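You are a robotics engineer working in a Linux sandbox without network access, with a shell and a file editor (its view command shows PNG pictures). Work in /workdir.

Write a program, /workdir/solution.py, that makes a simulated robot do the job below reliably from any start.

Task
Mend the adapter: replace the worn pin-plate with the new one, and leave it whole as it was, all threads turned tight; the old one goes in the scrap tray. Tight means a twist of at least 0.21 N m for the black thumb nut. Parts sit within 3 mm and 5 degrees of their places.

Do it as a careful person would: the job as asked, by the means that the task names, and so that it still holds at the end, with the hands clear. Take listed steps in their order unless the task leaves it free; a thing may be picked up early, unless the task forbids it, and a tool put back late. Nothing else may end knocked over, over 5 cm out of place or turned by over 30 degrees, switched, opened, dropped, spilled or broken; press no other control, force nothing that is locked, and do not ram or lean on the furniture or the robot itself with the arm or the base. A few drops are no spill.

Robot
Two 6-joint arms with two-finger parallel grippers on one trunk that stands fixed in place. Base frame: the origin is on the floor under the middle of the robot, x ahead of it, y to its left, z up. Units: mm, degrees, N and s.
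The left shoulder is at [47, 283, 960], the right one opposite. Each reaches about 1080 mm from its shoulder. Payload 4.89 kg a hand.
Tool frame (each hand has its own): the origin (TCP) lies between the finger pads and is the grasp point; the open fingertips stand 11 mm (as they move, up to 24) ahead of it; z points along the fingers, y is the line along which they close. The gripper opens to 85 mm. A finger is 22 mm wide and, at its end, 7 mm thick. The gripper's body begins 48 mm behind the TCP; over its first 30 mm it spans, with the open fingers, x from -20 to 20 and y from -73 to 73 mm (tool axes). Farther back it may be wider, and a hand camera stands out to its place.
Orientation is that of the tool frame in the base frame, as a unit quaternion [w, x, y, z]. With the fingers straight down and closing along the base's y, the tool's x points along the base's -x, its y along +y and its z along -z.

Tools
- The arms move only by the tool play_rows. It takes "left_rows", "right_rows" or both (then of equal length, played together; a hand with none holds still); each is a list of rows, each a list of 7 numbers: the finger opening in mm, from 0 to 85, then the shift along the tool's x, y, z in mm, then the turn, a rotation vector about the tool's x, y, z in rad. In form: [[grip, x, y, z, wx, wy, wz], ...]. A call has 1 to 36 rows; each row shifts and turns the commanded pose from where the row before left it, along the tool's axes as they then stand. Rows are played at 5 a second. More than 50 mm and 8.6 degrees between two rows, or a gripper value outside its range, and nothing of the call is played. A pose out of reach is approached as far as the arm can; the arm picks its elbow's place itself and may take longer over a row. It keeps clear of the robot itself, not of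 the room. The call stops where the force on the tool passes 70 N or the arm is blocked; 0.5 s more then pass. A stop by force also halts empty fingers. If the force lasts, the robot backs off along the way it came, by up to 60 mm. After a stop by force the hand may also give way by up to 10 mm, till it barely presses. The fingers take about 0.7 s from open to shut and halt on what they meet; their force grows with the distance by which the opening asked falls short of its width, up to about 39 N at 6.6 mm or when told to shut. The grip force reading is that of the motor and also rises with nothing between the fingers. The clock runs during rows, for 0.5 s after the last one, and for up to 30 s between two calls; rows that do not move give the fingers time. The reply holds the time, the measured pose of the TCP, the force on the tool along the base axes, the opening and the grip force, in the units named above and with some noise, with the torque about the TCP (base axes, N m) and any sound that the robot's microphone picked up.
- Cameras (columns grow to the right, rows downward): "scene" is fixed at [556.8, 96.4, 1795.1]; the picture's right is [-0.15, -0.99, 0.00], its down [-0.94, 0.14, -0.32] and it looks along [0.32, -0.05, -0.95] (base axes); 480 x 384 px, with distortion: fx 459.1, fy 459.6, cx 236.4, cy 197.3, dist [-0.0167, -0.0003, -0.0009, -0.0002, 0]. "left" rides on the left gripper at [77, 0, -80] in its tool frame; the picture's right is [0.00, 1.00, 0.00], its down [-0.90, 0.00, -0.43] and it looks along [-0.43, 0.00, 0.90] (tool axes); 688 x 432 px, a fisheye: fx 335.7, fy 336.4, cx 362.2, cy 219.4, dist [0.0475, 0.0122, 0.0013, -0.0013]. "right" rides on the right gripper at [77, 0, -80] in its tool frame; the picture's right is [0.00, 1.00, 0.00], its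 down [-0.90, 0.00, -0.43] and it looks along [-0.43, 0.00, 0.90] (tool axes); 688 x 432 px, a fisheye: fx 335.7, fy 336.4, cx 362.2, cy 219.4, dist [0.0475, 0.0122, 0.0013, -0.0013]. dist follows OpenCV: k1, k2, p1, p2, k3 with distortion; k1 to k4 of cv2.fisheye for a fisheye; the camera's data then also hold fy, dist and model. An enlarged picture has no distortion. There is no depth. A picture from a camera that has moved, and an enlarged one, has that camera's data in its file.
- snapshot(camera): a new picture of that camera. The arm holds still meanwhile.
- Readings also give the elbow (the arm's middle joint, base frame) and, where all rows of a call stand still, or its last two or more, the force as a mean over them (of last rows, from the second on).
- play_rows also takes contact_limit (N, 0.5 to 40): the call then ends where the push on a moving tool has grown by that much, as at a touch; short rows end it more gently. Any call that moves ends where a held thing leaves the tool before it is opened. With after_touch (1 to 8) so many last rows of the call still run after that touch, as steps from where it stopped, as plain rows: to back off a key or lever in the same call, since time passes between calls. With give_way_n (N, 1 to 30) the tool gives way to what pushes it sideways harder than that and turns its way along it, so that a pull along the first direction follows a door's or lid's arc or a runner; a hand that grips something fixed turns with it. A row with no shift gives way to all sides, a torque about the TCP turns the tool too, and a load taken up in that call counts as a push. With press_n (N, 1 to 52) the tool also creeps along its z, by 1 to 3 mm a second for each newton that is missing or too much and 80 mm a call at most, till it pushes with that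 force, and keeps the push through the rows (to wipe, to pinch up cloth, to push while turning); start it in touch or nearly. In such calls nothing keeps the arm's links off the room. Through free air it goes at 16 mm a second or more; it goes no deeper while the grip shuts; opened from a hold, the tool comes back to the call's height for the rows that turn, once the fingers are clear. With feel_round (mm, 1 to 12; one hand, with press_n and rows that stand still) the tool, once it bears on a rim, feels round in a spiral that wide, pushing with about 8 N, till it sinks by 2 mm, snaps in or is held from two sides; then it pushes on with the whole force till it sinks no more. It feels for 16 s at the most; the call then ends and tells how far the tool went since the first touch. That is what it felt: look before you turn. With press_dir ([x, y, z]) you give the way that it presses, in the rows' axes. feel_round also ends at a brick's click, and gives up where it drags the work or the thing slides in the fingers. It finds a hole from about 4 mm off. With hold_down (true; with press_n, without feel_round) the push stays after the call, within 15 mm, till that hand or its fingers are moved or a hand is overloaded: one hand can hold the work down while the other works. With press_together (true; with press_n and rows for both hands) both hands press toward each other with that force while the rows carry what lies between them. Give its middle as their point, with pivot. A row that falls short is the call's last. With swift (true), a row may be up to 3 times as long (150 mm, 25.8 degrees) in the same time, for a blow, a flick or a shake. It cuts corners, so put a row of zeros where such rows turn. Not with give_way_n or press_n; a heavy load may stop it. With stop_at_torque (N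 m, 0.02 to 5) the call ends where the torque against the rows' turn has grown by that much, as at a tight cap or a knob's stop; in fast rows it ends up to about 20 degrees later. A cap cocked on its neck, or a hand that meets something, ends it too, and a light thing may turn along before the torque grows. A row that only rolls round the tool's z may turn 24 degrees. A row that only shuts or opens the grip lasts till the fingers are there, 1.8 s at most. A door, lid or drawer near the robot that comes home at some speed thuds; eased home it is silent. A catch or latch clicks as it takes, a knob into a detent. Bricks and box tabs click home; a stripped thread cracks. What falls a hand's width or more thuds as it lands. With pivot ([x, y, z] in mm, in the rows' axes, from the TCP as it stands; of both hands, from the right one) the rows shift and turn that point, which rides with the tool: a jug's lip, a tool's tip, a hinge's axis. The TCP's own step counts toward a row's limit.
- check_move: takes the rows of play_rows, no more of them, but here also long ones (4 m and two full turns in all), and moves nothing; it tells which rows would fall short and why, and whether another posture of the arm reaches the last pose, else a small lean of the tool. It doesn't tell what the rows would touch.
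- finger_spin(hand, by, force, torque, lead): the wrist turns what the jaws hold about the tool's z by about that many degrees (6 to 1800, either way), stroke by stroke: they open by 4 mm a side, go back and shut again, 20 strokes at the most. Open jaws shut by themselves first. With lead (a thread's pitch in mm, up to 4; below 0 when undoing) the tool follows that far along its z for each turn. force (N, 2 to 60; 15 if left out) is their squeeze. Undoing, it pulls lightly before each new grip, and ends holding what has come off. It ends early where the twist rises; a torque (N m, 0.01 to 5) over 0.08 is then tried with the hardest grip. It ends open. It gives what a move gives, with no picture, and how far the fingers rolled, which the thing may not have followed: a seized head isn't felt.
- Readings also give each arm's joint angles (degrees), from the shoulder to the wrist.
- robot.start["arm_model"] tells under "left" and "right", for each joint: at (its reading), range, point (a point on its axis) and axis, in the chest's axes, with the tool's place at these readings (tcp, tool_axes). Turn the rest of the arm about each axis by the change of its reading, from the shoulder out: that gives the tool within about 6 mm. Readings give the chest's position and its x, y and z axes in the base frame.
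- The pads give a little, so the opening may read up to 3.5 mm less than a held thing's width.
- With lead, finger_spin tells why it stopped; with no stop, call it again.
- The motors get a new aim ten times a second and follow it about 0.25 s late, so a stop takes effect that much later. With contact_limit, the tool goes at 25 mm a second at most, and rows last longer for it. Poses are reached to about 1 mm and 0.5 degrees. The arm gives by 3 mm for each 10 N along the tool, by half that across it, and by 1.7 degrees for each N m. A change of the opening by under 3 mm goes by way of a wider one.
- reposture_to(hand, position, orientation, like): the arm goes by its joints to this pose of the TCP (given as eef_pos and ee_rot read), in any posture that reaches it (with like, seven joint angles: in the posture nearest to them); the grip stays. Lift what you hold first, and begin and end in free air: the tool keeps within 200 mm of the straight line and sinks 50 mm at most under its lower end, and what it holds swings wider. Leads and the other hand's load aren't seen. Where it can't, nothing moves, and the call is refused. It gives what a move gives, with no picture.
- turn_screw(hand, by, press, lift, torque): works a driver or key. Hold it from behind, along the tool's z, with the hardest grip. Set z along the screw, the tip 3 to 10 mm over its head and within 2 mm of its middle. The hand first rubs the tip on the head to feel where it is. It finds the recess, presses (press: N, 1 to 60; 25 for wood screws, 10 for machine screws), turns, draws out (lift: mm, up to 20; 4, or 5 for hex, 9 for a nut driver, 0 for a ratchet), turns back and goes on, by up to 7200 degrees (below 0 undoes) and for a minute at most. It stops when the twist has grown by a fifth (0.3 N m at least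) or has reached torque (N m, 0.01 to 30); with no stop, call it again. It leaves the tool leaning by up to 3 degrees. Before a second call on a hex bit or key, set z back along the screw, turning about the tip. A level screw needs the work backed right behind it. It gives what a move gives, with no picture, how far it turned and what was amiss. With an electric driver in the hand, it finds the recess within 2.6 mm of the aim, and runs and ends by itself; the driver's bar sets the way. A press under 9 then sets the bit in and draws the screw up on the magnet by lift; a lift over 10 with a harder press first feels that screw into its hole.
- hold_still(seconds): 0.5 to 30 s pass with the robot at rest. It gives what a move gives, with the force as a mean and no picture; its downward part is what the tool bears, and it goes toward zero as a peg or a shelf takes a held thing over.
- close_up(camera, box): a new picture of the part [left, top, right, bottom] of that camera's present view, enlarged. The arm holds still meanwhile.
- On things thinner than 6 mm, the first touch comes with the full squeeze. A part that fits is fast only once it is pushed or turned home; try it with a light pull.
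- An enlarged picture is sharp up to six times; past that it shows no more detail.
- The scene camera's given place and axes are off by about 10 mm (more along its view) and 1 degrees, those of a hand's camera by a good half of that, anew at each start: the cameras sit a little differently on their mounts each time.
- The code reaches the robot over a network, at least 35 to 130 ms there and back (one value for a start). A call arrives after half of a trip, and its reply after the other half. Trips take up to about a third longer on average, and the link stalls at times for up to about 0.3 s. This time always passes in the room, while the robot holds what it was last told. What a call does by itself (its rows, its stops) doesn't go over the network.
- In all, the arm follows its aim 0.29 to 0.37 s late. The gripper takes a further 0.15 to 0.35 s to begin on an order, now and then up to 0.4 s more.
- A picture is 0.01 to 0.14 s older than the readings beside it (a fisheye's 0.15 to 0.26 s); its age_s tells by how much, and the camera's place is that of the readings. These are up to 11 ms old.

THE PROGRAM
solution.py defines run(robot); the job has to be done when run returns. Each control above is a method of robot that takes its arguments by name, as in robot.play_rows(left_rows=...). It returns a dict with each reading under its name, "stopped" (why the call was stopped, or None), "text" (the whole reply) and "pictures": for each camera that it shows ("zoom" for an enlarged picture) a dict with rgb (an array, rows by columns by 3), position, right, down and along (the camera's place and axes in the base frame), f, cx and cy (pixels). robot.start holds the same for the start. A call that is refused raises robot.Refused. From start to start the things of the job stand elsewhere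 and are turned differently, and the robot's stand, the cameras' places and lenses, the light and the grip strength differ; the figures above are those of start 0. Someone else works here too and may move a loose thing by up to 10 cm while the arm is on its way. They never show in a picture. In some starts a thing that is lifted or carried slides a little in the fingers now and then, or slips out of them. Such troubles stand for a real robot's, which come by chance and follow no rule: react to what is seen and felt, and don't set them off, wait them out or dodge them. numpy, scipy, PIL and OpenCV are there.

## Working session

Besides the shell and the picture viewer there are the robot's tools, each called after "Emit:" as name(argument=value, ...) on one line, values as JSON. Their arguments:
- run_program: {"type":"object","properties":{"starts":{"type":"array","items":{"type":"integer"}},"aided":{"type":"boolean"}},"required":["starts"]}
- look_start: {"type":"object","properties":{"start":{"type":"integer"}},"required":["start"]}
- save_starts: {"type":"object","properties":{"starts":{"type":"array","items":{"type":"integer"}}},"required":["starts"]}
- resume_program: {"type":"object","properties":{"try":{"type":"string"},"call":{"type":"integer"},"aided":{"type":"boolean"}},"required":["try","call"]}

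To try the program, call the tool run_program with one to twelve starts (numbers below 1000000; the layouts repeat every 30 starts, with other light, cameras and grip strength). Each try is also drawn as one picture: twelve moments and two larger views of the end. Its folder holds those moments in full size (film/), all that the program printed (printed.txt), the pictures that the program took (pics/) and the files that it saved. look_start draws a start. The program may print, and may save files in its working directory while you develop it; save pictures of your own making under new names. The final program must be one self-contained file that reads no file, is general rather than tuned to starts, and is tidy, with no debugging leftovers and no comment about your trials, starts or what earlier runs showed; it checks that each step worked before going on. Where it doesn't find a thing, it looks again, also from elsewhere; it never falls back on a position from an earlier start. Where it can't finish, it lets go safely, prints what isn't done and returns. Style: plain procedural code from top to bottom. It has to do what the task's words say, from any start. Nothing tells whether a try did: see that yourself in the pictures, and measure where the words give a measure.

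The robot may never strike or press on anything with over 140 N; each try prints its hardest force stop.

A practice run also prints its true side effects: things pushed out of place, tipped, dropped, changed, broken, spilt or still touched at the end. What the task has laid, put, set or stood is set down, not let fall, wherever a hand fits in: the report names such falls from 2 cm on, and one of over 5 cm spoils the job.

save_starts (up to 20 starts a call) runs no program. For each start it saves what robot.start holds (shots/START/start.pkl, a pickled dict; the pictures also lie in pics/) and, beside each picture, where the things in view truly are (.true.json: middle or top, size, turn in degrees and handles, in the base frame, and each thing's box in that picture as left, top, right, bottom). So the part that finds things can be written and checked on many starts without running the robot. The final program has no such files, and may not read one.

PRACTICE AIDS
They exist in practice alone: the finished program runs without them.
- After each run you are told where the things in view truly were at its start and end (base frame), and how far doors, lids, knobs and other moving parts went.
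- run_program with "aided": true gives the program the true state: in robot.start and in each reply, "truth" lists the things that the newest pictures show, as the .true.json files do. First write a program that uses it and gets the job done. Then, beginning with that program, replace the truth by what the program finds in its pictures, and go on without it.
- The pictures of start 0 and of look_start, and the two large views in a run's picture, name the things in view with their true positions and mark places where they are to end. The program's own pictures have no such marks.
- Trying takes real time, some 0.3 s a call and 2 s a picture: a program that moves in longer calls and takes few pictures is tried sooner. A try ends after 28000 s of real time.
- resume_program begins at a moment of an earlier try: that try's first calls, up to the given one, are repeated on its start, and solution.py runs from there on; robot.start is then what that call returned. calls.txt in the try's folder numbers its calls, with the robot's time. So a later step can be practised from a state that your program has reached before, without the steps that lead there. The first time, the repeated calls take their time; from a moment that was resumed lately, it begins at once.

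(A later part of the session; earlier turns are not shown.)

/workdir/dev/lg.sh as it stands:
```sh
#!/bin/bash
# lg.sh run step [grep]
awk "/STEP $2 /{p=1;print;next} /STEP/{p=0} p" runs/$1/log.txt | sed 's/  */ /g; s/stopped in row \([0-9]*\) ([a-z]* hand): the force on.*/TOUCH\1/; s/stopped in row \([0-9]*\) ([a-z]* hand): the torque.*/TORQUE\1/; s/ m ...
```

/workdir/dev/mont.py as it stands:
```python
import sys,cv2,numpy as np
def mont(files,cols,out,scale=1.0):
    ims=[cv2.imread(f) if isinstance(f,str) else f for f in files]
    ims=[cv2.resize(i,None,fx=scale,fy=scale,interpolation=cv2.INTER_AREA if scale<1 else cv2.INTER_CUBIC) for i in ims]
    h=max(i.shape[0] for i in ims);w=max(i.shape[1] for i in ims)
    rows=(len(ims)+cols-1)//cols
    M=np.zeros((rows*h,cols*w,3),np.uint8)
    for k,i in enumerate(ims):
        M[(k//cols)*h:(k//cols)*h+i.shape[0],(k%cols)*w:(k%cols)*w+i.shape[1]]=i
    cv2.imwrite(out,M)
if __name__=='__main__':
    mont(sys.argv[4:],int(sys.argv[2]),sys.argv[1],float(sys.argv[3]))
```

Emit:
run_program(starts=[6,7,8,12,15,19,21,22], aided=true)

```text
start 6: the program ran to its end; ended at 982 s after 481 calls; force stops 0; side effects: none; picture: runs/016_start6/film.png
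truly, at the start (base frame, mm): pin-plate middle [825.0, 383.0, 751.0], turned 18.0 degrees; white guide plate middle [835.0, 55.0, 811.0], turned -90.0 degrees; green reference board middle [835.0, 55.0, 819.0], turned -90.0 degrees; red hold-down bridge middle [835.0, 55.0, 828.0], turned -90.0 degrees; black thumb nut middle [835.0, 111.0, 852.0], turned -90.0 degrees; black thumb nut middle [835.0, -1.0, 852.0], turned -90.0 degrees; worn pin-plate middle [835.0, 55.0, 801.0], turned -90.0 degrees; scrap tray top [845.0, -255.0, 744.0], turned -90.0 degrees; scrap tray middle [845.0, -255.0, 757.0], turned -90.0 degrees
truly, at the end (base frame, mm): pin-plate middle [835.0, 55.0, 801.0], turned -89.0 degrees; white guide plate middle [836.0, 55.0, 811.0], turned -90.0 degrees; green reference board middle [836.0, 56.0, 819.0], turned -90.0 degrees; red hold-down bridge middle [835.0, 55.0, 828.0], turned 90.0 degrees; black thumb nut middle [835.0, 111.0, 852.0], turned -46.0 degrees; black thumb nut middle [835.0, -1.0, 852.0], turned -40.0 degrees; worn pin-plate middle [846.0, -255.0, 755.0], turned -90.0 degrees; scrap tray top [845.0, -255.0, 744.0], turned -90.0 degrees
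Trying again: the bridge has slipped out of the fingers.
Trying again: the new pin-plate has slipped out of the fingers.
Trying again: the guide plate has slipped out of the fingers.
The second nut takes 0.39 N m.
The first nut takes 0.34 N m.
The adapter is mended and tight, and the worn pin-plate is in the scrap tray.

start 7: the program ran to its end; ended at 947 s after 459 calls; force stops 0; side effects: none; picture: runs/016_start7/film.png
truly, at the start (base frame, mm): pin-plate middle [883.0, 294.0, 751.0], turned -102.0 degrees; white guide plate middle [835.0, 105.0, 811.0], turned -90.0 degrees; green reference board middle [835.0, 105.0, 819.0], turned -90.0 degrees; red hold-down bridge middle [835.0, 105.0, 828.0], turned -90.0 degrees; black thumb nut middle [835.0, 161.0, 852.0], turned -90.0 degrees; black thumb nut middle [835.0, 49.0, 852.0], turned -90.0 degrees; worn pin-plate middle [835.0, 105.0, 801.0], turned -90.0 degrees; scrap tray top [845.0, -205.0, 744.0], turned -90.0 degrees; scrap tray middle [845.0, -205.0, 757.0], turned -90.0 degrees; white weighing cup middle [360.0, 710.0, 930.0], turned 0.0 degrees; adapter base middle [833.0, 105.0, 798.0], turned -90.0 degrees
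truly, at the end (base frame, mm): pin-plate middle [834.0, 106.0, 801.0], turned -90.0 degrees; white guide plate middle [834.0, 106.0, 811.0], turned -90.0 degrees; green reference board middle [834.0, 106.0, 819.0], turned -90.0 degrees; red hold-down bridge middle [835.0, 106.0, 828.0], turned -91.0 degrees; black thumb nut middle [835.0, 161.0, 852.0], turned -46.0 degrees; black thumb nut middle [834.0, 49.0, 852.0], turned 150.0 degrees; worn pin-plate middle [844.0, -205.0, 755.0], turned -90.0 degrees; scrap tray top [845.0, -205.0, 744.0], turned -90.0 degrees
Trying again: the bridge has slipped out of the fingers.
Trying again: the bridge has slipped out of the fingers.
Trying again: the second nut has slipped out of the fingers.
The second nut takes 0.37 N m.
The first nut takes 0.35 N m.
The adapter is mended and tight, and the worn pin-plate is in the scrap tray.

start 8: the program ran to its end; ended at 620 s after 327 calls; force stops 0; side effects: none; picture: runs/016_start8/film.png
truly, at the start (base frame, mm): pin-plate middle [795.0, 421.0, 751.0], turned 105.0 degrees; white guide plate middle [835.0, 105.0, 811.0], turned -90.0 degrees; green reference board middle [835.0, 105.0, 819.0], turned -90.0 degrees; red hold-down bridge middle [835.0, 105.0, 828.0], turned -90.0 degrees; black thumb nut middle [835.0, 161.0, 852.0], turned -90.0 degrees; black thumb nut middle [835.0, 49.0, 852.0], turned -90.0 degrees; worn pin-plate middle [835.0, 105.0, 801.0], turned -90.0 degrees; scrap tray top [845.0, -205.0, 744.0], turned -90.0 degrees; scrap tray middle [845.0, -205.0, 757.0], turned -90.0 degrees; adapter base middle [833.0, 105.0, 798.0], turned -90.0 degrees
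truly, at the end (base frame, mm): pin-plate middle [795.0, 421.0, 751.0], turned 105.0 degrees; white guide plate middle [835.0, 105.0, 811.0], turned -90.0 degrees; green reference board middle [835.0, 105.0, 819.0], turned -90.0 degrees; red hold-down bridge middle [835.0, 105.0, 828.0], turned -90.0 degrees; black thumb nut middle [704.0, 254.0, 748.0], turned -162.0 degrees; black thumb nut middle [785.0, 88.0, 786.0], turned 127.0 degrees; worn pin-plate middle [835.0, 105.0, 801.0], turned -90.0 degrees; scrap tray top [845.0, -205.0, 744.0], turned -90.0 degrees
Trying again: the second nut has slipped out of the fingers.
Trying again: the second nut is not to be seen.
Trying again: the left arm has fallen short.
Trying again: the left arm has fallen short.
Trying again: the left arm has fallen short.
Trying again: the left arm has fallen short.
Trying again: the left arm has fallen short.
Trying again: the left arm has fallen short.
Trying again: the left arm has fallen short.
Trying again: the left arm has fallen short.
Trying again: the left arm has fallen short.
Trying again: the left arm has fallen short.
Trying again: the left arm has fallen short.
Trying again: the left arm has fallen short.
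Stopped: the second nut could not be put in place. Not done: take off the second nut; take off the bridge; take off the guide plate; take off the worn pin-plate; fit the new pin-plate; fit the guide plate; fit the board; fit the bridge; fit the second nut; fit the first nut; check the adapter; put the worn pin-plate in the scrap tray

start 12: the program ran to its end; ended at 1093 s after 514 calls; force stops 0; side effects: none; picture: runs/016_start12/film.png
truly, at the start (base frame, mm): pin-plate middle [773.0, 341.0, 751.0], turned -176.0 degrees; white guide plate middle [835.0, 105.0, 811.0], turned -90.0 degrees; green reference board middle [835.0, 105.0, 819.0], turned -90.0 degrees; red hold-down bridge middle [835.0, 105.0, 828.0], turned -90.0 degrees; black thumb nut middle [835.0, 161.0, 852.0], turned -90.0 degrees; black thumb nut middle [835.0, 49.0, 852.0], turned -90.0 degrees; worn pin-plate middle [835.0, 105.0, 801.0], turned -90.0 degrees; scrap tray top [845.0, -205.0, 744.0], turned -90.0 degrees; white weighing cup middle [360.0, 710.0, 930.0], turned 0.0 degrees
truly, at the end (base frame, mm): pin-plate middle [835.0, 105.0, 801.0], turned -90.0 degrees; white guide plate middle [835.0, 106.0, 811.0], turned -89.0 degrees; green reference board middle [836.0, 106.0, 819.0], turned -89.0 degrees; red hold-down bridge middle [835.0, 105.0, 828.0], turned -90.0 degrees; black thumb nut middle [835.0, 161.0, 852.0], turned -46.0 degrees; black thumb nut middle [835.0, 49.0, 852.0], turned 53.0 degrees; worn pin-plate middle [846.0, -203.0, 755.0], turned -90.0 degrees; scrap tray top [845.0, -205.0, 744.0], turned -90.0 degrees
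Trying again: the second nut has slipped out of the fingers.
Trying again: the guide plate has slipped out of the fingers.
Trying again: the new pin-plate has slipped out of the fingers.
Trying again: the guide plate has slipped out of the fingers.
The second nut takes 0.35 N m.
The first nut takes 0.37 N m.
The adapter is mended and tight, and the worn pin-plate is in the scrap tray.

start 15: the program ran to its end; ended at 1262 s after 595 calls; force stops 0; side effects: none; picture: runs/016_start15/film.png
truly, at the start (base frame, mm): pin-plate middle [866.0, 326.0, 751.0], turned -106.0 degrees; white guide plate middle [835.0, 105.0, 811.0], turned -90.0 degrees; green reference board middle [835.0, 105.0, 819.0], turned -90.0 degrees; red hold-down bridge middle [835.0, 105.0, 828.0], turned -90.0 degrees; black thumb nut middle [835.0, 161.0, 852.0], turned -90.0 degrees; black thumb nut middle [835.0, 49.0, 852.0], turned -90.0 degrees; worn pin-plate middle [835.0, 105.0, 801.0], turned -90.0 degrees; scrap tray top [845.0, -205.0, 744.0], turned -90.0 degrees; scrap tray middle [845.0, -205.0, 757.0], turned -90.0 degrees; white weighing cup middle [360.0, 710.0, 930.0], turned 0.0 degrees
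truly, at the end (base frame, mm): pin-plate middle [835.0, 105.0, 801.0], turned -89.0 degrees; white guide plate middle [835.0, 105.0, 811.0], turned -90.0 degrees; green reference board middle [835.0, 105.0, 819.0], turned -90.0 degrees; red hold-down bridge middle [835.0, 104.0, 828.0], turned -90.0 degrees; black thumb nut middle [835.0, 161.0, 852.0], turned -52.0 degrees; black thumb nut middle [835.0, 49.0, 852.0], turned -34.0 degrees; worn pin-plate middle [763.0, -87.0, 765.0], turned -102.0 degrees; scrap tray top [845.0, -205.0, 744.0], turned -90.0 degrees
Trying again: the worn pin-plate has slipped out of the fingers.
Trying again: the second nut has slipped out of the fingers.
The second nut takes 0.42 N m.
The first nut takes 0.38 N m.
Trying again: the worn pin-plate has slipped out of the fingers.
Trying again: the fingers cannot get at the worn pin-plate.
Trying again: the fingers cannot get at the worn pin-plate.
Trying again: the fingers cannot get at the worn pin-plate.
Trying again: the fingers cannot get at the worn pin-plate.
Trying again: the fingers cannot get at the worn pin-plate.
Trying again: the fingers cannot get at the worn pin-plate.
Trying again: the fingers cannot get at the worn pin-plate.
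Trying again: the fingers cannot get at the worn pin-plate.
Trying again: the fingers cannot get at the worn pin-plate.
Trying again: the fingers cannot get at the worn pin-plate.
Trying again: the fingers cannot get at the worn pin-plate.
Trying again: the fingers cannot get at the worn pin-plate.
Trying again: the fingers cannot get at the worn pin-plate.
Stopped: the worn pin-plate could not be put in place. Not done: put the worn pin-plate in the scrap tray

start 19: the program ran to its end; ended at 491 s after 241 calls; force stops 0; side effects: none; picture: runs/016_start19/film.png
truly, at the start (base frame, mm): pin-plate middle [847.0, 318.0, 751.0], turned -8.0 degrees; white guide plate middle [885.0, 155.0, 811.0], turned -90.0 degrees; green reference board middle [885.0, 155.0, 819.0], turned -90.0 degrees; red hold-down bridge middle [885.0, 155.0, 828.0], turned -90.0 degrees; black thumb nut middle [885.0, 211.0, 852.0], turned -90.0 degrees; black thumb nut middle [885.0, 99.0, 852.0], turned -90.0 degrees; worn pin-plate middle [885.0, 155.0, 801.0], turned -90.0 degrees; scrap tray top [895.0, -155.0, 744.0], turned -90.0 degrees; white weighing cup middle [410.0, 760.0, 930.0], turned 0.0 degrees
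truly, at the end (base frame, mm): pin-plate middle [847.0, 318.0, 751.0], turned -8.0 degrees; white guide plate middle [885.0, 155.0, 811.0], turned -90.0 degrees; green reference board middle [885.0, 155.0, 819.0], turned -90.0 degrees; red hold-down bridge middle [885.0, 155.0, 828.0], turned -90.0 degrees; black thumb nut middle [712.0, 291.0, 748.0], turned -164.0 degrees; black thumb nut middle [835.0, 174.0, 786.0], turned 13.0 degrees; worn pin-plate middle [885.0, 155.0, 801.0], turned -90.0 degrees; scrap tray top [895.0, -155.0, 744.0], turned -90.0 degrees
Trying again: the second nut has slipped out of the fingers.
Stopped: the second nut is nowhere to be seen. Not done: take off the second nut; take off the bridge; take off the guide plate; take off the worn pin-plate; fit the new pin-plate; fit the guide plate; fit the board; fit the bridge; fit the second nut; fit the first nut; check the adapter; put the worn pin-plate in the scrap tray

start 21: the program ran to its end; ended at 1128 s after 535 calls; force stops 0; side effects: none; picture: runs/016_start21/film.png
truly, at the start (base frame, mm): pin-plate middle [815.0, 344.0, 751.0], turned -50.0 degrees; white guide plate middle [885.0, 105.0, 811.0], turned -90.0 degrees; green reference board middle [885.0, 105.0, 819.0], turned -90.0 degrees; red hold-down bridge middle [885.0, 105.0, 828.0], turned -90.0 degrees; black thumb nut middle [885.0, 161.0, 852.0], turned -90.0 degrees; black thumb nut middle [885.0, 49.0, 852.0], turned -90.0 degrees; worn pin-plate middle [885.0, 105.0, 801.0], turned -90.0 degrees; scrap tray top [895.0, -205.0, 744.0], turned -90.0 degrees; white weighing cup middle [410.0, 710.0, 930.0], turned 0.0 degrees
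truly, at the end (base frame, mm): pin-plate middle [885.0, 105.0, 801.0], turned -90.0 degrees; white guide plate middle [885.0, 105.0, 811.0], turned -90.0 degrees; green reference board middle [885.0, 105.0, 819.0], turned -90.0 degrees; red hold-down bridge middle [885.0, 104.0, 828.0], turned 90.0 degrees; black thumb nut middle [885.0, 161.0, 852.0], turned -43.0 degrees; black thumb nut middle [885.0, 49.0, 852.0], turned -172.0 degrees; worn pin-plate middle [896.0, -205.0, 755.0], turned -90.0 degrees; scrap tray top [895.0, -205.0, 744.0], turned -90.0 degrees; white weighing cup middle [410.0, 710.0, 930.0], turned 0.0 degrees
Trying again: the second nut has slipped out of the fingers.
Trying again: the bridge has slipped out of the fingers.
Trying again: the bridge has slipped out of the fingers.
Trying again: the left arm has fallen short.
Trying again: the left arm has fallen short.
Trying again: the left arm has fallen short.
Trying again: the left arm has fallen short.
Trying again: the left arm has fallen short.
Trying again: the left arm has fallen short.
Trying again: the left arm has fallen short.
Trying again: the left arm has fallen short.
Trying again: the second nut has slipped out of the fingers.
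The second nut takes 0.37 N m.
The first nut takes 0.35 N m.
The adapter is mended and tight, and the worn pin-plate is in the scrap tray.

start 22: the program ran to its end; ended at 1070 s after 514 calls; force stops 0; side effects: none; picture: runs/016_start22/film.png
truly, at the start (base frame, mm): pin-plate middle [871.0, 456.0, 751.0], turned 69.0 degrees; white guide plate middle [885.0, 105.0, 811.0], turned -90.0 degrees; green reference board middle [885.0, 105.0, 819.0], turned -90.0 degrees; red hold-down bridge middle [885.0, 105.0, 828.0], turned -90.0 degrees; black thumb nut middle [885.0, 161.0, 852.0], turned -90.0 degrees; black thumb nut middle [885.0, 49.0, 852.0], turned -90.0 degrees; worn pin-plate middle [885.0, 105.0, 801.0], turned -90.0 degrees; scrap tray top [895.0, -205.0, 744.0], turned -90.0 degrees
truly, at the end (base frame, mm): pin-plate middle [885.0, 106.0, 801.0], turned -90.0 degrees; white guide plate middle [885.0, 106.0, 811.0], turned -90.0 degrees; green reference board middle [885.0, 106.0, 819.0], turned -90.0 degrees; red hold-down bridge middle [885.0, 105.0, 828.0], turned -90.0 degrees; black thumb nut middle [885.0, 161.0, 852.0], turned -43.0 degrees; black thumb nut middle [885.0, 49.0, 852.0], turned -40.0 degrees; worn pin-plate middle [895.0, -207.0, 755.0], turned -90.0 degrees; scrap tray top [895.0, -205.0, 744.0], turned -90.0 degrees
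Trying again: the bridge has slipped out of the fingers.
Trying again: the new pin-plate has slipped out of the fingers.
Trying again: the fingers have met something over the new pin-plate.
Trying again: the fingers have met something over the new pin-plate.
Trying again: the bridge has slipped out of the fingers.
The second nut takes 0.37 N m.
The first nut takes 0.37 N m.
The adapter is mended and tight, and the worn pin-plate is in the scrap tray.
```

```bash
cd /workdir; grep -h "END wall" runs/016*/log.txt; grep -E "EXAMINE|DROP " runs/016*/log.txt | sed 's/runs.016_//; s/.log.txt//; s/  */ /g' | cut -c1-200 | awk '!s[$1 $6 $7 $8 $9 $10]++' | head -90
```

```text
 514 1092.6 END wall 1729
 595 1261.4 END wall 1948
 241  491.1 END wall 813
 535 1128.0 END wall 1805
 514 1069.7 END wall 1803
 481  982.0 END wall 1672
 459  946.9 END wall 1598
 327  619.5 END wall 930
start12: 119 275.9 DROP row 22 of 36
start12: 134 301.2 EXAMINE 009 second nut [725.38 137.57] True [733.75 130.67 748.74] yaw 132 tilt 0 e 0.78 ([704.0, 243.0, 748.0], -161.0, 0) ([734.0, 131.0, 748.0], -76.0, 0) 7s
start12: 173 375.3 EXAMINE 015 guide plate [834.8 104.51] True [833.98 104.7 807.96] yaw 90 tilt 0 e 0.76 ([834.0, 105.0, 811.0], -90.0, 0) 9s
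start12: 185 399.1 EXAMINE 016 board [834.8 104.51] True [833.25 105.02 813.7 ] yaw 90 tilt 0 e 0.72 ([834.0, 105.0, 819.0], -90.0, 0) 8s
start12: 229 494.0 DROP row 1 of 19
start12: 243 512.0 EXAMINE 024 new pin-plate [779.86 320.71] True [773.99 341.06 746.35] yaw 6 tilt 0 e 0.76 ([774.0, 341.0, 751.0], -174.0, 0) 8s
start12: 269 575.6 DROP row 15 of 23
start12: 283 597.0 EXAMINE 031 guide plate [744.02 321.96] True [698.19 432.09 743.94] yaw 90 tilt 0 e 0.70 ([698.0, 431.0, 749.0], -91.0, 0) 7s
start12: 295 619.4 EXAMINE 032 board [744.03 321.97] True [697.7 430.34 751.4 ] yaw 90 tilt 0 e 0.77 ([698.0, 431.0, 757.0], -91.0, 0) 7s
start15: 173 382.1 DROP row 6 of 16
start15: 187 403.1 EXAMINE 019 worn pin-plate [725.07 -20.53] True [738.5 -4.41 746.08] yaw 85 tilt 0 e 0.88 ([739.0, -4.0, 751.0], -95.0, 0) 13s
start15: 266 584.2 DROP row 5 of 19
start15: 280 602.4 EXAMINE 036 second nut [763.77 228.82] True [747.8 208.25 748.08] yaw 41 tilt 0 e 0.83 ([705.0, 256.0, 748.0], -158.0, 0) ([748.0, 209.0, 748.0], -159.0, 0) 6s
start15: 435 927.0 DROP row 10 of 20
start15: 449 948.4 EXAMINE 050 worn pin-plate [ 805.84 -131.03] True [765.67 -87.92 761.78] yaw 78 tilt 44 e 0.87 ([763.0, -87.0, 765.0], -102.0, 43) 10s
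start15: 461 973.5 EXAMINE 051 worn pin-plate [769.77 -88.83] True [765.63 -88.09 761.94] yaw 78 tilt 44 e 0.84 ([763.0, -87.0, 765.0], -102.0, 43) 9s
start15: 473 998.1 EXAMINE 052 worn pin-plate [769.71 -88.99] True [765.46 -88.02 762.17] yaw 78 tilt 43 e 0.81 ([763.0, -87.0, 765.0], -102.0, 43) 9s
start15: 485 1022.4 EXAMINE 053 worn pin-plate [769.49 -88.9 ] True [765.67 -87.86 762.02] yaw 78 tilt 44 e 0.82 ([763.0, -87.0, 765.0], -102.0, 43) 9s
start15: 497 1047.0 EXAMINE 054 worn pin-plate [769.75 -88.77] True [765.68 -87.89 761.95] yaw 78 tilt 44 e 0.85 ([763.0, -87.0, 765.0], -102.0, 43) 9s
start15: 509 1071.5 EXAMINE 055 worn pin-plate [769.74 -88.78] True [765.71 -88.06 762.08] yaw 78 tilt 44 e 0.80 ([763.0, -87.0, 765.0], -102.0, 43) 10s
start15: 521 1096.2 EXAMINE 056 worn pin-plate [769.79 -88.94] True [765.73 -87.91 761.94] yaw 78 tilt 43 e 0.82 ([763.0, -87.0, 765.0], -102.0, 43) 10s
start15: 545 1146.7 EXAMINE 058 worn pin-plate [769.82 -88.97] True [765.83 -88.16 761.75] yaw 78 tilt 44 e 0.85 ([763.0, -87.0, 765.0], -102.0, 43) 9s
start15: 557 1171.4 EXAMINE 059 worn pin-plate [769.88 -89.05] True [765.95 -88.28 761.88] yaw 78 tilt 44 e 0.83 ([763.0, -87.0, 765.0], -102.0, 43) 9s
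start15: 569 1196.0 EXAMINE 060 worn pin-plate [770.04 -89.17] True [765.66 -88.07 761.91] yaw 78 tilt 45 e 0.83 ([763.0, -87.0, 765.0], -102.0, 43) 9s
start15: 593 1245.3 EXAMINE 062 worn pin-plate [769.62 -88.93] True [765.98 -87.91 761.43] yaw 78 tilt 44 e 0.87 ([763.0, -87.0, 765.0], -102.0, 43) 9s
start19: 120 269.9 DROP row 10 of 36
start19: 135 293.4 EXAMINE 009 second nut [824.74 195.39] False ([712.0, 291.0, 748.0], -164.0, 0) ([835.0, 174.0, 786.0], 13.0, 0) 7s
start19: 149 319.8 EXAMINE 010 second nut [605. 417.5] False ([712.0, 291.0, 748.0], -164.0, 0) ([835.0, 174.0, 786.0], 13.0, 0) 5s
start19: 161 341.0 EXAMINE 011 second nut [ 542.5 -202.5] False ([712.0, 291.0, 748.0], -164.0, 0) ([835.0, 174.0, 786.0], 13.0, 0) 8s
start19: 175 368.6 EXAMINE 012 second nut [565. 375.] False ([712.0, 291.0, 748.0], -164.0, 0) ([835.0, 174.0, 786.0], 13.0, 0) 6s
start19: 187 388.0 EXAMINE 013 second nut [612.5 257.5] False ([712.0, 291.0, 748.0], -164.0, 0) ([835.0, 174.0, 786.0], 13.0, 0) 6s
start19: 201 414.4 EXAMINE 014 second nut [632.5 597.5] False ([712.0, 291.0, 748.0], -164.0, 0) ([835.0, 174.0, 786.0], 13.0, 0) 6s
start19: 213 435.6 EXAMINE 015 second nut [1147.5 440. ] False ([712.0, 291.0, 748.0], -164.0, 0) ([835.0, 174.0, 786.0], 13.0, 0) 5s
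start19: 227 460.7 EXAMINE 016 second nut [625. 415.] False ([712.0, 291.0, 748.0], -164.0, 0) ([835.0, 174.0, 786.0], 13.0, 0) 5s
start19: 239 479.9 EXAMINE 017 second nut [530. 440.] False ([712.0, 291.0, 748.0], -164.0, 0) ([835.0, 174.0, 786.0], 13.0, 0) 6s
start21: 123 276.7 DROP row 19 of 36
start21: 138 300.0 EXAMINE 009 second nut [789.24 132.96] True [801.14 122.57 748.5 ] yaw -79 tilt 0 e 0.63 ([755.0, 254.0, 748.0], -161.0, 0) ([802.0, 124.0, 748.0], -54.0, 0) 6s
start21: 160 340.1 EXAMINE 012 bridge [885.09 104.37] True [884.15 104.49 829.5 ] yaw 89 tilt 0 e 0.61 ([885.0, 106.0, 828.0], -90.0, 0) 12s
start21: 169 367.7 DROP row 12 of 15
start21: 183 389.9 EXAMINE 015 bridge [707.49 128.52] True [680.17 128.25 752.08] yaw -90 tilt 90 e 0.65 ([680.0, 129.0, 752.0], -90.0, 90) 16s
start21: 334 705.3 DROP row 15 of 23
start21: 348 727.7 EXAMINE 041 second nut [714.72 307.6 ] True [714.93 333.18 755.63] yaw 104 tilt 90 e 0.63 ([755.0, 254.0, 748.0], -161.0, 0) ([715.0, 334.0, 755.0], -76.0, 90) 6s
start22: 139 310.9 DROP row 5 of 15
start22: 153 332.4 EXAMINE 012 bridge [757.17 122.64] True [784.16 118.95 756.29] yaw 88 tilt 0 e 0.72 ([785.0, 119.0, 756.0], -92.0, 0) 14s
start22: 197 428.6 DROP row 18 of 28
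start22: 211 451.6 EXAMINE 021 new pin-plate [883.7 158.06] True [910.88 235.41 746.45] yaw 177 tilt 0 e 0.72 ([912.0, 236.0, 751.0], -3.0, 0) 7s
start22: 230 487.6 EXAMINE 023 new pin-plate [910.9 235.53] True [910.96 235.49 746.74] yaw 177 tilt 0 e 0.78 ([912.0, 236.0, 751.0], -3.0, 0) 8s
start22: 249 523.2 EXAMINE 025 new pin-plate [910.74 235.65] True [911.03 235.39 746.32] yaw 177 tilt 0 e 0.77 ([912.0, 236.0, 751.0], -3.0, 0) 7s
start22: 325 676.5 DROP row 10 of 16
start22: 339 697.8 EXAMINE 041 bridge [884.12 106.37] True [867.72 108.28 828.44] yaw 90 tilt 0 e 0.71 ([868.0, 108.0, 828.0], -90.0, 0) 9s
start6: 142 306.7 DROP row 6 of 14
start6: 156 327.8 EXAMINE 012 bridge [695.6 71.42] True [715.81 69.05 755.92] yaw -89 tilt 0 e 0.68 ([716.0, 69.0, 756.0], -90.0, 0) 15s
start6: 202 425.6 DROP row 3 of 22
start6: 216 443.6 EXAMINE 021 new pin-plate [826.66 312.9 ] True [825.11 366.82 747.15] yaw -166 tilt 0 e 0.70 ([826.0, 367.0, 751.0], 14.0, 0) 9s
start6: 250 518.9 DROP row 12 of 22
start6: 264 539.9 EXAMINE 031 guide plate [801.77 132.53] True [773.48 198.77 766.64] yaw 89 tilt 18 e 0.71 ([774.0, 200.0, 770.0], -91.0, 18) 7s
start6: 276 561.0 EXAMINE 032 board [801.81 132.49] True [774.23 201.05 771.52] yaw 88 tilt 18 e 0.74 ([775.0, 203.0, 777.0], -91.0, 18) 8s
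start7: 140 303.2 DROP row 12 of 16
start7: 154 324.7 EXAMINE 012 bridge [782.58 317.85] True [782.32 318.93 755.93] yaw 90 tilt 0 e 0.73 ([783.0, 320.0, 756.0], -90.0, 0) 15s
start7: 243 518.9 DROP row 15 of 18
start7: 257 541.1 EXAMINE 030 bridge [836.15 104.29] True [834.08 104.89 828.26] yaw -91 tilt 0 e 0.70 ([835.0, 105.0, 828.0], -91.0, 0) 10s
start7: 266 566.3 DROP row 6 of 20
start7: 280 583.8 EXAMINE 032 second nut [750.03 213.91] True [760.13 182.77 748.19] yaw 94 tilt 0 e 0.69 ([705.0, 256.0, 748.0], -162.0, 0) ([761.0, 184.0, 748.0], 132.0, 0) 6s
start8: 119 272.1 DROP row 6 of 36
start8: 134 295.2 EXAMINE 009 second nut [802.08 112.43] False ([704.0, 254.0, 748.0], -162.0, 0) ([785.0, 88.0, 786.0], 127.0, 180) 7s
start8: 148 322.1 EXAMINE 010 second nut [1125. 507.5] False ([704.0, 254.0, 748.0], -162.0, 0) ([785.0, 88.0, 786.0], 127.0, 180) 8s
start8: 164 345.8 EXAMINE 011 second nut [ 575. -400.] True [ 533.01 -389.75 823.11] yaw 164 tilt 136 e 0.68 ([704.0, 254.0, 748.0], -162.0, 0) ([785.0, 88.0, 786.0], 127.0, 180) 5s
start8: 181 375.2 EXAMINE 013 second nut [ 533.15 -395.33] False ([704.0, 254.0, 748.0], -162.0, 0) ([785.0, 88.0, 786.0], 127.0, 180) 7s
```

```bash
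cd /workdir; bash dev/lg.sh 016_start8 3 . 200 | sed -n '/DROP/,$p' | head -70
```

```text
 119 272.1 DROP row 6 of 36
 120 275.0 travel park l 9 [801.9 112.5 892.8] [276.3 -0.2 -0.2] q 109.2 F [-0.2 -0.1 -0.4] Mz -0.02 w 43.6
 121 276.6 travel park l 1 [802.0 112.5 892.8] [276.3 -0.2 -0.2] q 109.2 F [-0.8 0.1 0.6] Mz 0.02 w 0.0
 122 278.6 set_grip follow l 3 [802.0 112.5 892.8] [276.3 -0.2 -0.1] q 109.2 F [-1.1 0.4 0.3] Mz 0.0 w 39.9
 122 278.6 PRINT Trying again: the second nut has slipped out of the fingers.
 124 283.9 travel views_round l 19 [772.1 112.9 911.9] [180. 0. -0.1] q 13.4 F [-0.3 0.5 -1.0] Mz 0.01 w 85.2
 127 287.4 travel views_round l 10 [762.4 232.1 910.0] [180. 0. -0.1] q 4.4 F [-0.5 0.2 0.2] Mz 0.02 w 85.2
 130 291.4 travel views_round l 12 [662.0 114.5 910.3] [179.7 0.1 0.2] q 15.0 F [-0.6 -0.2 0.1] Mz 0.02 w 85.2
 133 295.2 travel views_round l 12 [762.3 -8.5 910.3] [180.1 0.2 -0.1] q 22.1 F [0.9 0.0 -0.3] Mz -0.01 w 85.2
 134 295.2 EXAMINE 009 second nut [802.08 112.43] False ([704.0 254.0 748.0] -162.0 0) ([785.0 88.0 786.0] 127.0 180) 7s
 135 305.9 travel places l 17 [750.5 280.7 1029.3] [180. 0. 0.3] q 0.4 F [0.2 0.2 0.1] Mz 0.03 w 85.2
 138 310.8 travel views_round l 13 [845.7 404.8 910.7] [180. -0.1 -0.3] q -8.7 F [-0.2 -0.5 -0.1] Mz 0.01 w 85.2
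 141 314.4 travel views_round l 11 [835.0 525.6 910.6] [180. -0.2 0.2] q -17.7 F [0.0 0.2 0.5] Mz -0.02 w 85.2
 144 318.3 travel views_round l 12 [734.7 404.9 909.1] [180. 0.2 -0.1] q -10.1 F [0.5 0.0 0.0] Mz -0.01 w 85.2
 147 322.1 travel views_round l 12 [835.3 284.7 910.4] [180. 0.2 -0.1] q 0.2 F [-0.5 0.6 0.6] Mz 0.01 w 85.2
 148 322.1 EXAMINE 010 second nut [1125. 507.5] False ([704.0 254.0 748.0] -162.0 0) ([785.0 88.0 786.0] 127.0 180) 8s
 149 322.1 check: left hand would fall short: row 3 (row 3: joint 3 at its end (1 is at the shoulder); short by 158.0 
 150 322.1 check: left hand would fall short: row 2 (row 2: joint 3 at its end (1 is at the shoulder); short by 26.0 m
 151 322.1 check: left hand would fall short: row 3 (row 3: joint 3 at its end (1 is at the shoulder); short by 17.0 m
 152 322.1 check: left hand would fall short: row 2 3 (row 2: joint 3 at its end (1 is at the shoulder); short by 64.
 153 332.8 travel places l 16 [751.7 50.8 1032.3] [180. -0.3 0.2] q 18.2 F [-0.5 -0.1 -0.2] Mz 0.04 w 85.2
 156 338.7 travel views_round l 18 [544.7 -194.4 909.1] [180.1 0. -0.1] q 42.0 F [0.1 -0.6 -0.8] Mz 0.02 w 85.2
 159 342.0 travel views_round l 10 [535.6 -75.4 910.4] [180.1 0. -0.1] q 35.0 F [0.7 0.3 -0.2] Mz -0.06 w 85.2
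 162 345.8 travel views_round l 12 [434.5 -194.8 910.5] [180.1 0. -0.1] q 48.1 F [0.2 0.1 -0.1] Mz -0.04 w 85.2
 164 345.8 check: left hand would fall short: row 1 (row 1: the arm would meet the other arm; short by 47.0 mm and 0.0
 164 345.8 EXAMINE 011 second nut [ 575. -400.] True [ 533.01 -389.75 823.11] yaw 164 tilt 136 e 0.68 ([704.0 254.0 748.0] -162.0 0) ([785.0 88.0 786.0] 127.0 180) 5s
 165 345.8 check: left hand would fall short: row 3 (row 3: the arm would meet the other arm; short by 63.0 mm and 26.
 166 345.8 check: left hand would fall short: row 3 (row 3: the arm would meet the other arm; short by 65.0 mm and 28.
 168 357.8 travel hover l 21 [530.9 -379.2 859.8] [ 91.3 -30.7 -0.7] q -38.5 F [-0.2 0.0 0.5] Mz -0.01 w 41.2
 169 357.8 FIT 012 adopt second nut 0.11 1 [ 533.24 -399.65 828.84 -129.5 45.95 163.6 ] d [-1.25 -2.84 -3.02 -0.04 -0.09 0.1 ] ([704.0 254.0 748.0] -162.0 0) ([785.0 88.0 786.0] 127.0 180)
 169 357.8 PRINT Trying again: the second nut is not to be seen.
 171 364.1 travel views_round l 21 [503.8 -195.7 910.3] [180. -0.1 0.1] q 44.0 F [-0.3 -0.3 -0.5] Mz 0.0 w 85.0
 174 367.7 travel views_round l 11 [492.0 -73.8 910.5] [180. -0.1 0.1] q 37.0 F [1.0 0.8 0.3] Mz 0.03 w 85.0
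 177 371.5 travel views_round l 12 [394.5 -194.7 910.1] [180.1 0.1 0.1] q 50.5 F [-0.7 -0.6 -1.1] Mz -0.04 w 85.0
 180 375.2 travel views_round l 12 [492.8 -314.9 910.3] [180.1 0.1 0.1] q 50.5 F [-0.1 -0.7 -0.3] Mz -0.04 w 85.0
 181 375.2 EXAMINE 013 second nut [ 533.15 -395.33] False ([704.0 254.0 748.0] -162.0 0) ([785.0 88.0 786.0] 127.0 180) 7s
 182 383.1 travel places l 28 [494.7 -312.7 911.3] [180.1 0.1 0.1] q 50.3 F [0.0 -1.6 0.5] Mz -0.01 w 85.0
 182 383.1 PRINT Trying again: the left arm has fallen short.
 184 386.0 travel views_round l 10 [503.5 -195.2 909.8] [179.7 -0. -0.2] q 43.8 F [-0.4 0.0 -0.5] Mz 0.0 w 85.0
 187 389.5 travel views_round l 11 [493.5 -74.4 910.1] [180.2 -0.1 -0.3] q 37.2 F [0.0 0.6 0.0] Mz -0.01 w 85.0
 190 393.2 travel views_round l 12 [392.8 -193.0 910.8] [179.8 -0.1 0.2] q 50.1 F [-0.5 0.3 -0.3] Mz 0.01 w 85.0
 193 396.9 travel views_round l 12 [493.2 -315.7 909.5] [180.2 0.2 -0.1] q 50.8 F [1.3 0.1 -0.2] Mz 0.01 w 85.0
 194 396.9 EXAMINE 014 second nut [ 533.15 -395.33] False ([704.0 254.0 748.0] -162.0 0) ([785.0 88.0 786.0] 127.0 180) 9s
 195 404.9 travel places l 28 [494.1 -314.7 909.5] [180.3 0.2 -0.1] q 50.7 F [0.2 -0.6 -0.3] Mz -0.01 w 85.0
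 195 404.9 PRINT Trying again: the left arm has fallen short.
 197 408.0 travel views_round l 11 [501.9 -194.6 910.6] [179.9 0.1 0.1] q 43.9 F [-0.2 0.3 -0.1] Mz 0.0 w 85.0
 200 411.6 travel views_round l 11 [493.4 -74.9 910.3] [179.9 -0.1 0.1] q 36.8 F [0.3 -0.3 -0.4] Mz 0.04 w 85.0
 203 415.3 travel views_round l 12 [393.8 -194.3 909.6] [179.8 -0.1 0.1] q 50.2 F [0.1 0.3 0.3] Mz 0.01 w 85.0
 206 418.9 travel views_round l 12 [492.9 -315.0 910.3] [180.3 0.1 -0.3] q 50.9 F [-0.5 0.2 -0.6] Mz 0.0 w 85.0
 207 418.9 EXAMINE 015 second nut [ 533.15 -395.33] False ([704.0 254.0 748.0] -162.0 0) ([785.0 88.0 786.0] 127.0 180) 5s
 208 425.8 travel places l 28 [494.5 -311.7 911.3] [180.3 0.1 -0.3] q 50.7 F [0.9 -0.4 0.8] Mz 0.01 w 85.0
 208 425.8 PRINT Trying again: the left arm has fallen short.
 210 428.7 travel views_round l 10 [504.0 -195.3 909.4] [179.8 0.1 0.2] q 43.8 F [0.1 -0.5 -0.2] Mz 0.01 w 85.0
 213 432.2 travel views_round l 11 [493.2 -74.5 910.2] [179.8 -0.1 0.2] q 36.8 F [-0.2 -0.3 0.8] Mz 0.02 w 85.0
 216 435.9 travel views_round l 12 [394.1 -195.1 909.7] [180.3 -0.1 -0.3] q 50.9 F [0.6 0.1 0.1] Mz 0.01 w 85.0
 219 439.5 travel views_round l 12 [491.7 -315.7 910.8] [179.8 0.1 -0.2] q 50.4 F [-0.5 -0.3 -0.2] Mz -0.02 w 85.0
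 220 439.5 EXAMINE 016 second nut [ 533.15 -395.33] False ([704.0 254.0 748.0] -162.0 0) ([785.0 88.0 786.0] 127.0 180) 6s
 221 446.5 travel places l 29 [493.5 -312.2 911.7] [179.8 0.1 -0.2] q 50.2 F [-0.7 -0.6 -1.1] Mz -0.01 w 85.4
 221 446.5 PRINT Trying again: the left arm has fallen short.
 223 449.4 travel views_round l 10 [503.1 -195.0 909.0] [180.3 -0.1 0.2] q 44.3 F [0.0 -0.4 -0.1] Mz -0.01 w 84.5
 226 453.0 travel views_round l 11 [494.0 -75.5 911.5] [179.8 0.2 0.2] q 36.9 F [-0.1 0.0 0.3] Mz -0.01 w 84.5
 229 456.8 travel views_round l 12 [393.1 -194.6 910.7] [180.2 -0.1 -0.2] q 50.7 F [0.2 0.0 -0.1] Mz -0.01 w 85.1
 232 460.4 travel views_round l 12 [492.5 -315.8 910.5] [179.7 0.1 -0.1] q 50.2 F [0.1 -0.7 0.3] Mz -0.03 w 84.9
 233 460.4 EXAMINE 017 second nut [ 533.15 -395.33] False ([704.0 254.0 748.0] -162.0 0) ([785.0 88.0 786.0] 127.0 180) 5s
 234 467.3 travel places l 29 [493.4 -313.6 910.6] [179.7 0.1 -0.1] q 50.1 F [0.7 -0.4 0.5] Mz 0.01 w 84.9
 234 467.3 PRINT Trying again: the left arm has fallen short.
 236 470.2 travel views_round l 10 [503.3 -194.9 910.3] [180.1 0.1 -0.1] q 44.2 F [0.2 0.3 -0.5] Mz -0.02 w 84.9
 239 473.7 travel views_round l 11 [493.6 -75.0 909.3] [180.1 -0.2 0.2] q 37.0 F [-0.5 0.5 -0.7] Mz -0.01 w 84.9
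 242 477.4 travel views_round l 12 [393.5 -194.3 910.1] [180.1 -0.2 0.2] q 50.5 F [-0.3 1.1 0.2] Mz 0.02 w 84.9
 245 481.0 travel views_round l 12 [492.1 -314.4 911.1] [180.1 0. -0.3] q 50.7 F [0.5 0.7 -0.1] Mz -0.01 w 84.9
```

```bash
cd /workdir; grep -n -B12 -A3 "fallen short" runs/016_start21/log.txt | sed 's/  */ /g; s/,//g' | cut -c1-220 | head -60;  echo; grep -B10 -A1 "met something" runs/016_start22/log.txt | sed 's/  */ /g; s/,//g' | cut -c1-260
```

```text
158- 182 389.9 travel views_round l 12 [667.4 8.7 907.5] [180.2 -0. 0.2] q 23.7 F [0.0 -0.2 0.2] Mz -0.01 w 85.1
159- 183 389.9 EXAMINE 015 bridge [707.49 128.52] True [680.17 128.25 752.08] yaw -90 tilt 90 e 0.65 ([680.0 129.0 752.0] -90.0 90) 16s
160- 185 408.7 travel hover l 26 [679.8 63.2 793.0] [89.8 45. -0.3] q -49.9 F [0.6 1.0 0.1] Mz -0.01 w 43.2
161- 186 408.7 FIT 016 adopt bridge 0.94 1 [696.53 129.25 752.08 0.05 -90. -89.97] d [-0.98 0. -0.36 0. -0.01 0. ] ([680.0 129.0 752.0] -90.0 90)
162- 187 410.2 move align l 3 [681.2 65.0 787.3] [90.3 45. 0. ] q -49.6 F [0.0 0.8 -0.5] Mz 0.01 w 43.2
163- 188 412.8 move reach_round l 9 [679.8 63.9 766.1] [89.7 45. -0.3] q -49.9 F [0.4 0.4 1.9] Mz -0.02 w 43.2
164- 189 414.1 move align l 3 [680.7 63.5 766.0] [90.3 45. 0.2] q -49.4 F [0.1 0.6 0.3] Mz -0.01 w 43.2
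165- 190 415.5 move align l 3 [681.0 64.4 767.3] [90.3 45. 0.2] q -49.5 F [0.6 0.8 -0.8] Mz 0.01 w 43.2
166- 191 416.8 move align l 3 [681.0 64.7 766.2] [89.7 45. -0.3] q -50.0 F [0.1 0.6 -0.4] Mz -0.01 w 43.2
167- 192 418.6 set_grip close_on l 3 [679.9 64.6 766.3] [89.7 45. -0.4] q -50.0 F [0.1 -0.3 1.6] Mz 0.01 w 31.9
168- 193 420.3 move lower l 5 [679.8 64.8 773.8] [89.7 44.9 -0.3] q -50.1 F [0.4 -1.0 -1.6] Mz -0.03 w 31.9
169- 194 426.1 travel park l 29 [913.7 416.4 998.8] [ 92.3 -41.3 3.5] q -113.3 F [-0.5 -0.3 -2.4] Mz 0.0 w 31.9
170: 194 426.1 PRINT Trying again: the left arm has fallen short.
171- 195 427.9 travel park l 12 [913.7 418.6 1000.2] [ 92.3 -41.7 3.3] q -113.6 F [-0.2 -0.4 -2.5] Mz 0.01 w 31.9
172: 195 427.9 PRINT Trying again: the left arm has fallen short.
173- 196 429.6 travel park l 12 [914.3 420.9 999.5] [ 92.3 -42.5 3. ] q -114.3 F [0.0 0.1 -1.6] Mz 0.01 w 31.9
174: 196 429.6 PRINT Trying again: the left arm has fallen short.
175- 197 431.3 travel park l 12 [913.9 422.1 999.7] [ 92.4 -43. 2.9] q -114.7 F [0.4 0.2 -0.8] Mz -0.03 w 31.9
176: 197 431.3 PRINT Trying again: the left arm has fallen short.
177- 198 433.1 travel park l 12 [914.1 423.2 999.5] [ 92.4 -43. 2.9] q -114.7 F [-0.1 -0.8 -2.3] Mz -0.02 w 31.9
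178: 198 433.1 PRINT Trying again: the left arm has fallen short.
179- 199 434.8 travel park l 12 [914.3 424.1 999.1] [ 92.4 -43.4 2.8] q -115.0 F [-0.7 -0.6 -1.0] Mz -0.01 w 31.9
180: 199 434.8 PRINT Trying again: the left arm has fallen short.
181- 200 436.7 travel park l 12 [914.4 426.3 999.0] [ 92.5 -43.9 2.5] q -115.3 F [0.1 0.1 -1.8] Mz 0.01 w 31.9
182: 200 436.7 PRINT Trying again: the left arm has fallen short.
183- 201 438.5 travel park l 12 [914.6 427.3 999.0] [ 92.5 -44.4 2.4] q -115.5 F [0.5 -0.4 -2.4] Mz 0.04 w 31.9
184: 201 438.5 PRINT Trying again: the left arm has fallen short.
185- 202 442.0 travel park l 12 [916.6 429.2 912.7] [ 92.4 -44.2 2.5] q -115.6 F [0.2 0.4 -1.8] Mz -0.01 w 31.9
186- 203 442.0 FIT 017 measure_held bridge 0.96 1 [928.02 416.49 847.28 -10.28 -85.41 -15.53] d [ 0.45 0.34 0.56 -0.13 -0.11 -0.3 ] ([912.0 416.0 848.0] -9.0 86)
187- 205 443.9 move set_down l 3 [922.5 431.6 912.5] [ 92.2 -45.5 3.5] q -116.9 F [-0.1 0.3 -2.0] Mz -0.03 w 31.9

 204 443.6 travel views_round l 11 [842.9 278.2 910.5] [180.2 -0. 0.3] q 0.8 F [-0.2 -0.2 0.1] Mz 0.01 w 85.1
 207 447.5 travel views_round l 12 [744.6 158.3 909.2] [180.2 0. -0.1] q 10.6 F [0.1 0.0 0.3] Mz -0.01 w 85.1
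 210 451.6 travel views_round l 12 [842.4 38.1 910.6] [179.7 0.1 -0.1] q 16.9 F [0.0 -0.3 -0.4] Mz 0.01 w 85.1
 211 451.6 EXAMINE 021 new pin-plate [883.7 158.06] True [910.88 235.41 746.45] yaw 177 tilt 0 e 0.72 ([912.0 236.0 751.0] -3.0 0) 7s
 213 465.2 travel hover l 18 [971.4 231.7 788.4] [177.5 -0.8 -15. ] q 0.9 F [0.3 -0.1 0.1] Mz -0.01 w 61.4
 214 465.2 FIT 022 adopt new pin-plate 0.94 2 [910.9 235.53 740.45 0. 0. 177.22] d [-0.01 -0.13 0. 0. -0. 0.01] ([912.0 236.0 751.0] -3.0 0)
 215 466.8 move align l 3 [972.2 232.1 785.5] [177. -0.9 -15. ] q 0.4 F [0.3 -0.2 0.2] Mz 0.02 w 61.4
 216 469.2 move reach_round l 9 [971.6 233.0 767.9] [177.6 -0.7 -14.9] q 0.9 F [-0.6 0.3 0.0] Mz 0.03 w 61.4 stopped in row 9 (left hand): the force on the tool changed by as much as was asked; the commanded pose now lies on the row's line as far along as the 
 217 470.5 set_grip release l 3 [971.8 233.0 768.4] [177.6 -0.8 -14.9] q 0.9 F [-0.4 0.8 0.3] Mz 0.05 w 61.4
 218 472.3 move release l 5 [971.7 233.2 793.5] [177.5 -0.8 -15. ] q 0.9 F [-0.7 -0.3 -0.3] Mz 0.03 w 61.4
 218 472.3 PRINT Trying again: the fingers have met something over the new pin-plate.
 220 475.9 travel views_round l 14 [881.4 234.5 910.2] [180. 0.3 0. ] q 3.6 F [-0.1 0.1 0.8] Mz 0.0 w 85.2
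 223 479.7 travel views_round l 11 [869.5 355.9 909.8] [180. -0.2 -0.1] q -5.1 F [-0.7 -0.2 0.3] Mz -0.02 w 85.2
 226 483.6 travel views_round l 12 [771.9 235.4 909.2] [180. -0.2 -0.1] q 4.0 F [-0.4 -0.1 0.2] Mz 0.0 w 85.2
 229 487.6 travel views_round l 12 [870.9 116.4 908.8] [180. 0.3 0. ] q 11.7 F [0.5 -0.8 0.5] Mz -0.02 w 85.2
 230 487.6 EXAMINE 023 new pin-plate [910.9 235.53] True [910.96 235.49 746.74] yaw 177 tilt 0 e 0.78 ([912.0 236.0 751.0] -3.0 0) 8s
 232 501.0 travel hover l 16 [972.0 232.3 789.7] [177.3 -0.8 -14.7] q 0.8 F [-0.6 0.5 0.1] Mz 0.02 w 61.1
 233 501.0 FIT 024 adopt new pin-plate 0.94 2 [910.74 235.65 740.74 -0. 0. 177.22] d [ 0.23 -0.15 0. 0. 0. 0.02] ([912.0 236.0 751.0] -3.0 0)
 234 502.6 move align l 3 [972.1 232.3 786.1] [177.5 -0.6 -15.2] q 0.8 F [-1.5 0.9 0.2] Mz -0.01 w 61.1
 235 504.8 move reach_round l 9 [971.6 232.2 768.2] [176.9 -0.8 -15. ] q 0.3 F [-1.7 -0.1 0.1] Mz 0.04 w 61.1 stopped in row 8 (left hand): the force on the tool changed by as much as was asked; the commanded pose now lies on the row's line as far along as the
 236 506.1 set_grip release l 3 [971.8 232.3 768.7] [176.9 -0.8 -15. ] q 0.3 F [-0.5 -0.3 0.6] Mz 0.03 w 61.1
 237 507.9 move release l 5 [971.9 232.5 794.1] [176.9 -0.8 -15.2] q 0.2 F [0.1 -0.1 -0.6] Mz 0.03 w 61.1
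 237 507.9 PRINT Trying again: the fingers have met something over the new pin-plate.
 239 511.5 travel views_round l 14 [881.1 234.8 909.7] [179.9 -0.1 -0.1] q 3.4 F [0.5 1.0 -0.6] Mz 0.04 w 85.3
```

```bash
cd /workdir; python dev/mont.py dev/m1.png 1 1.0 runs/016_start8/x009.jpg runs/016_start19/x009.jpg runs/016_start22/x021.jpg
```

```text
(no output)
```

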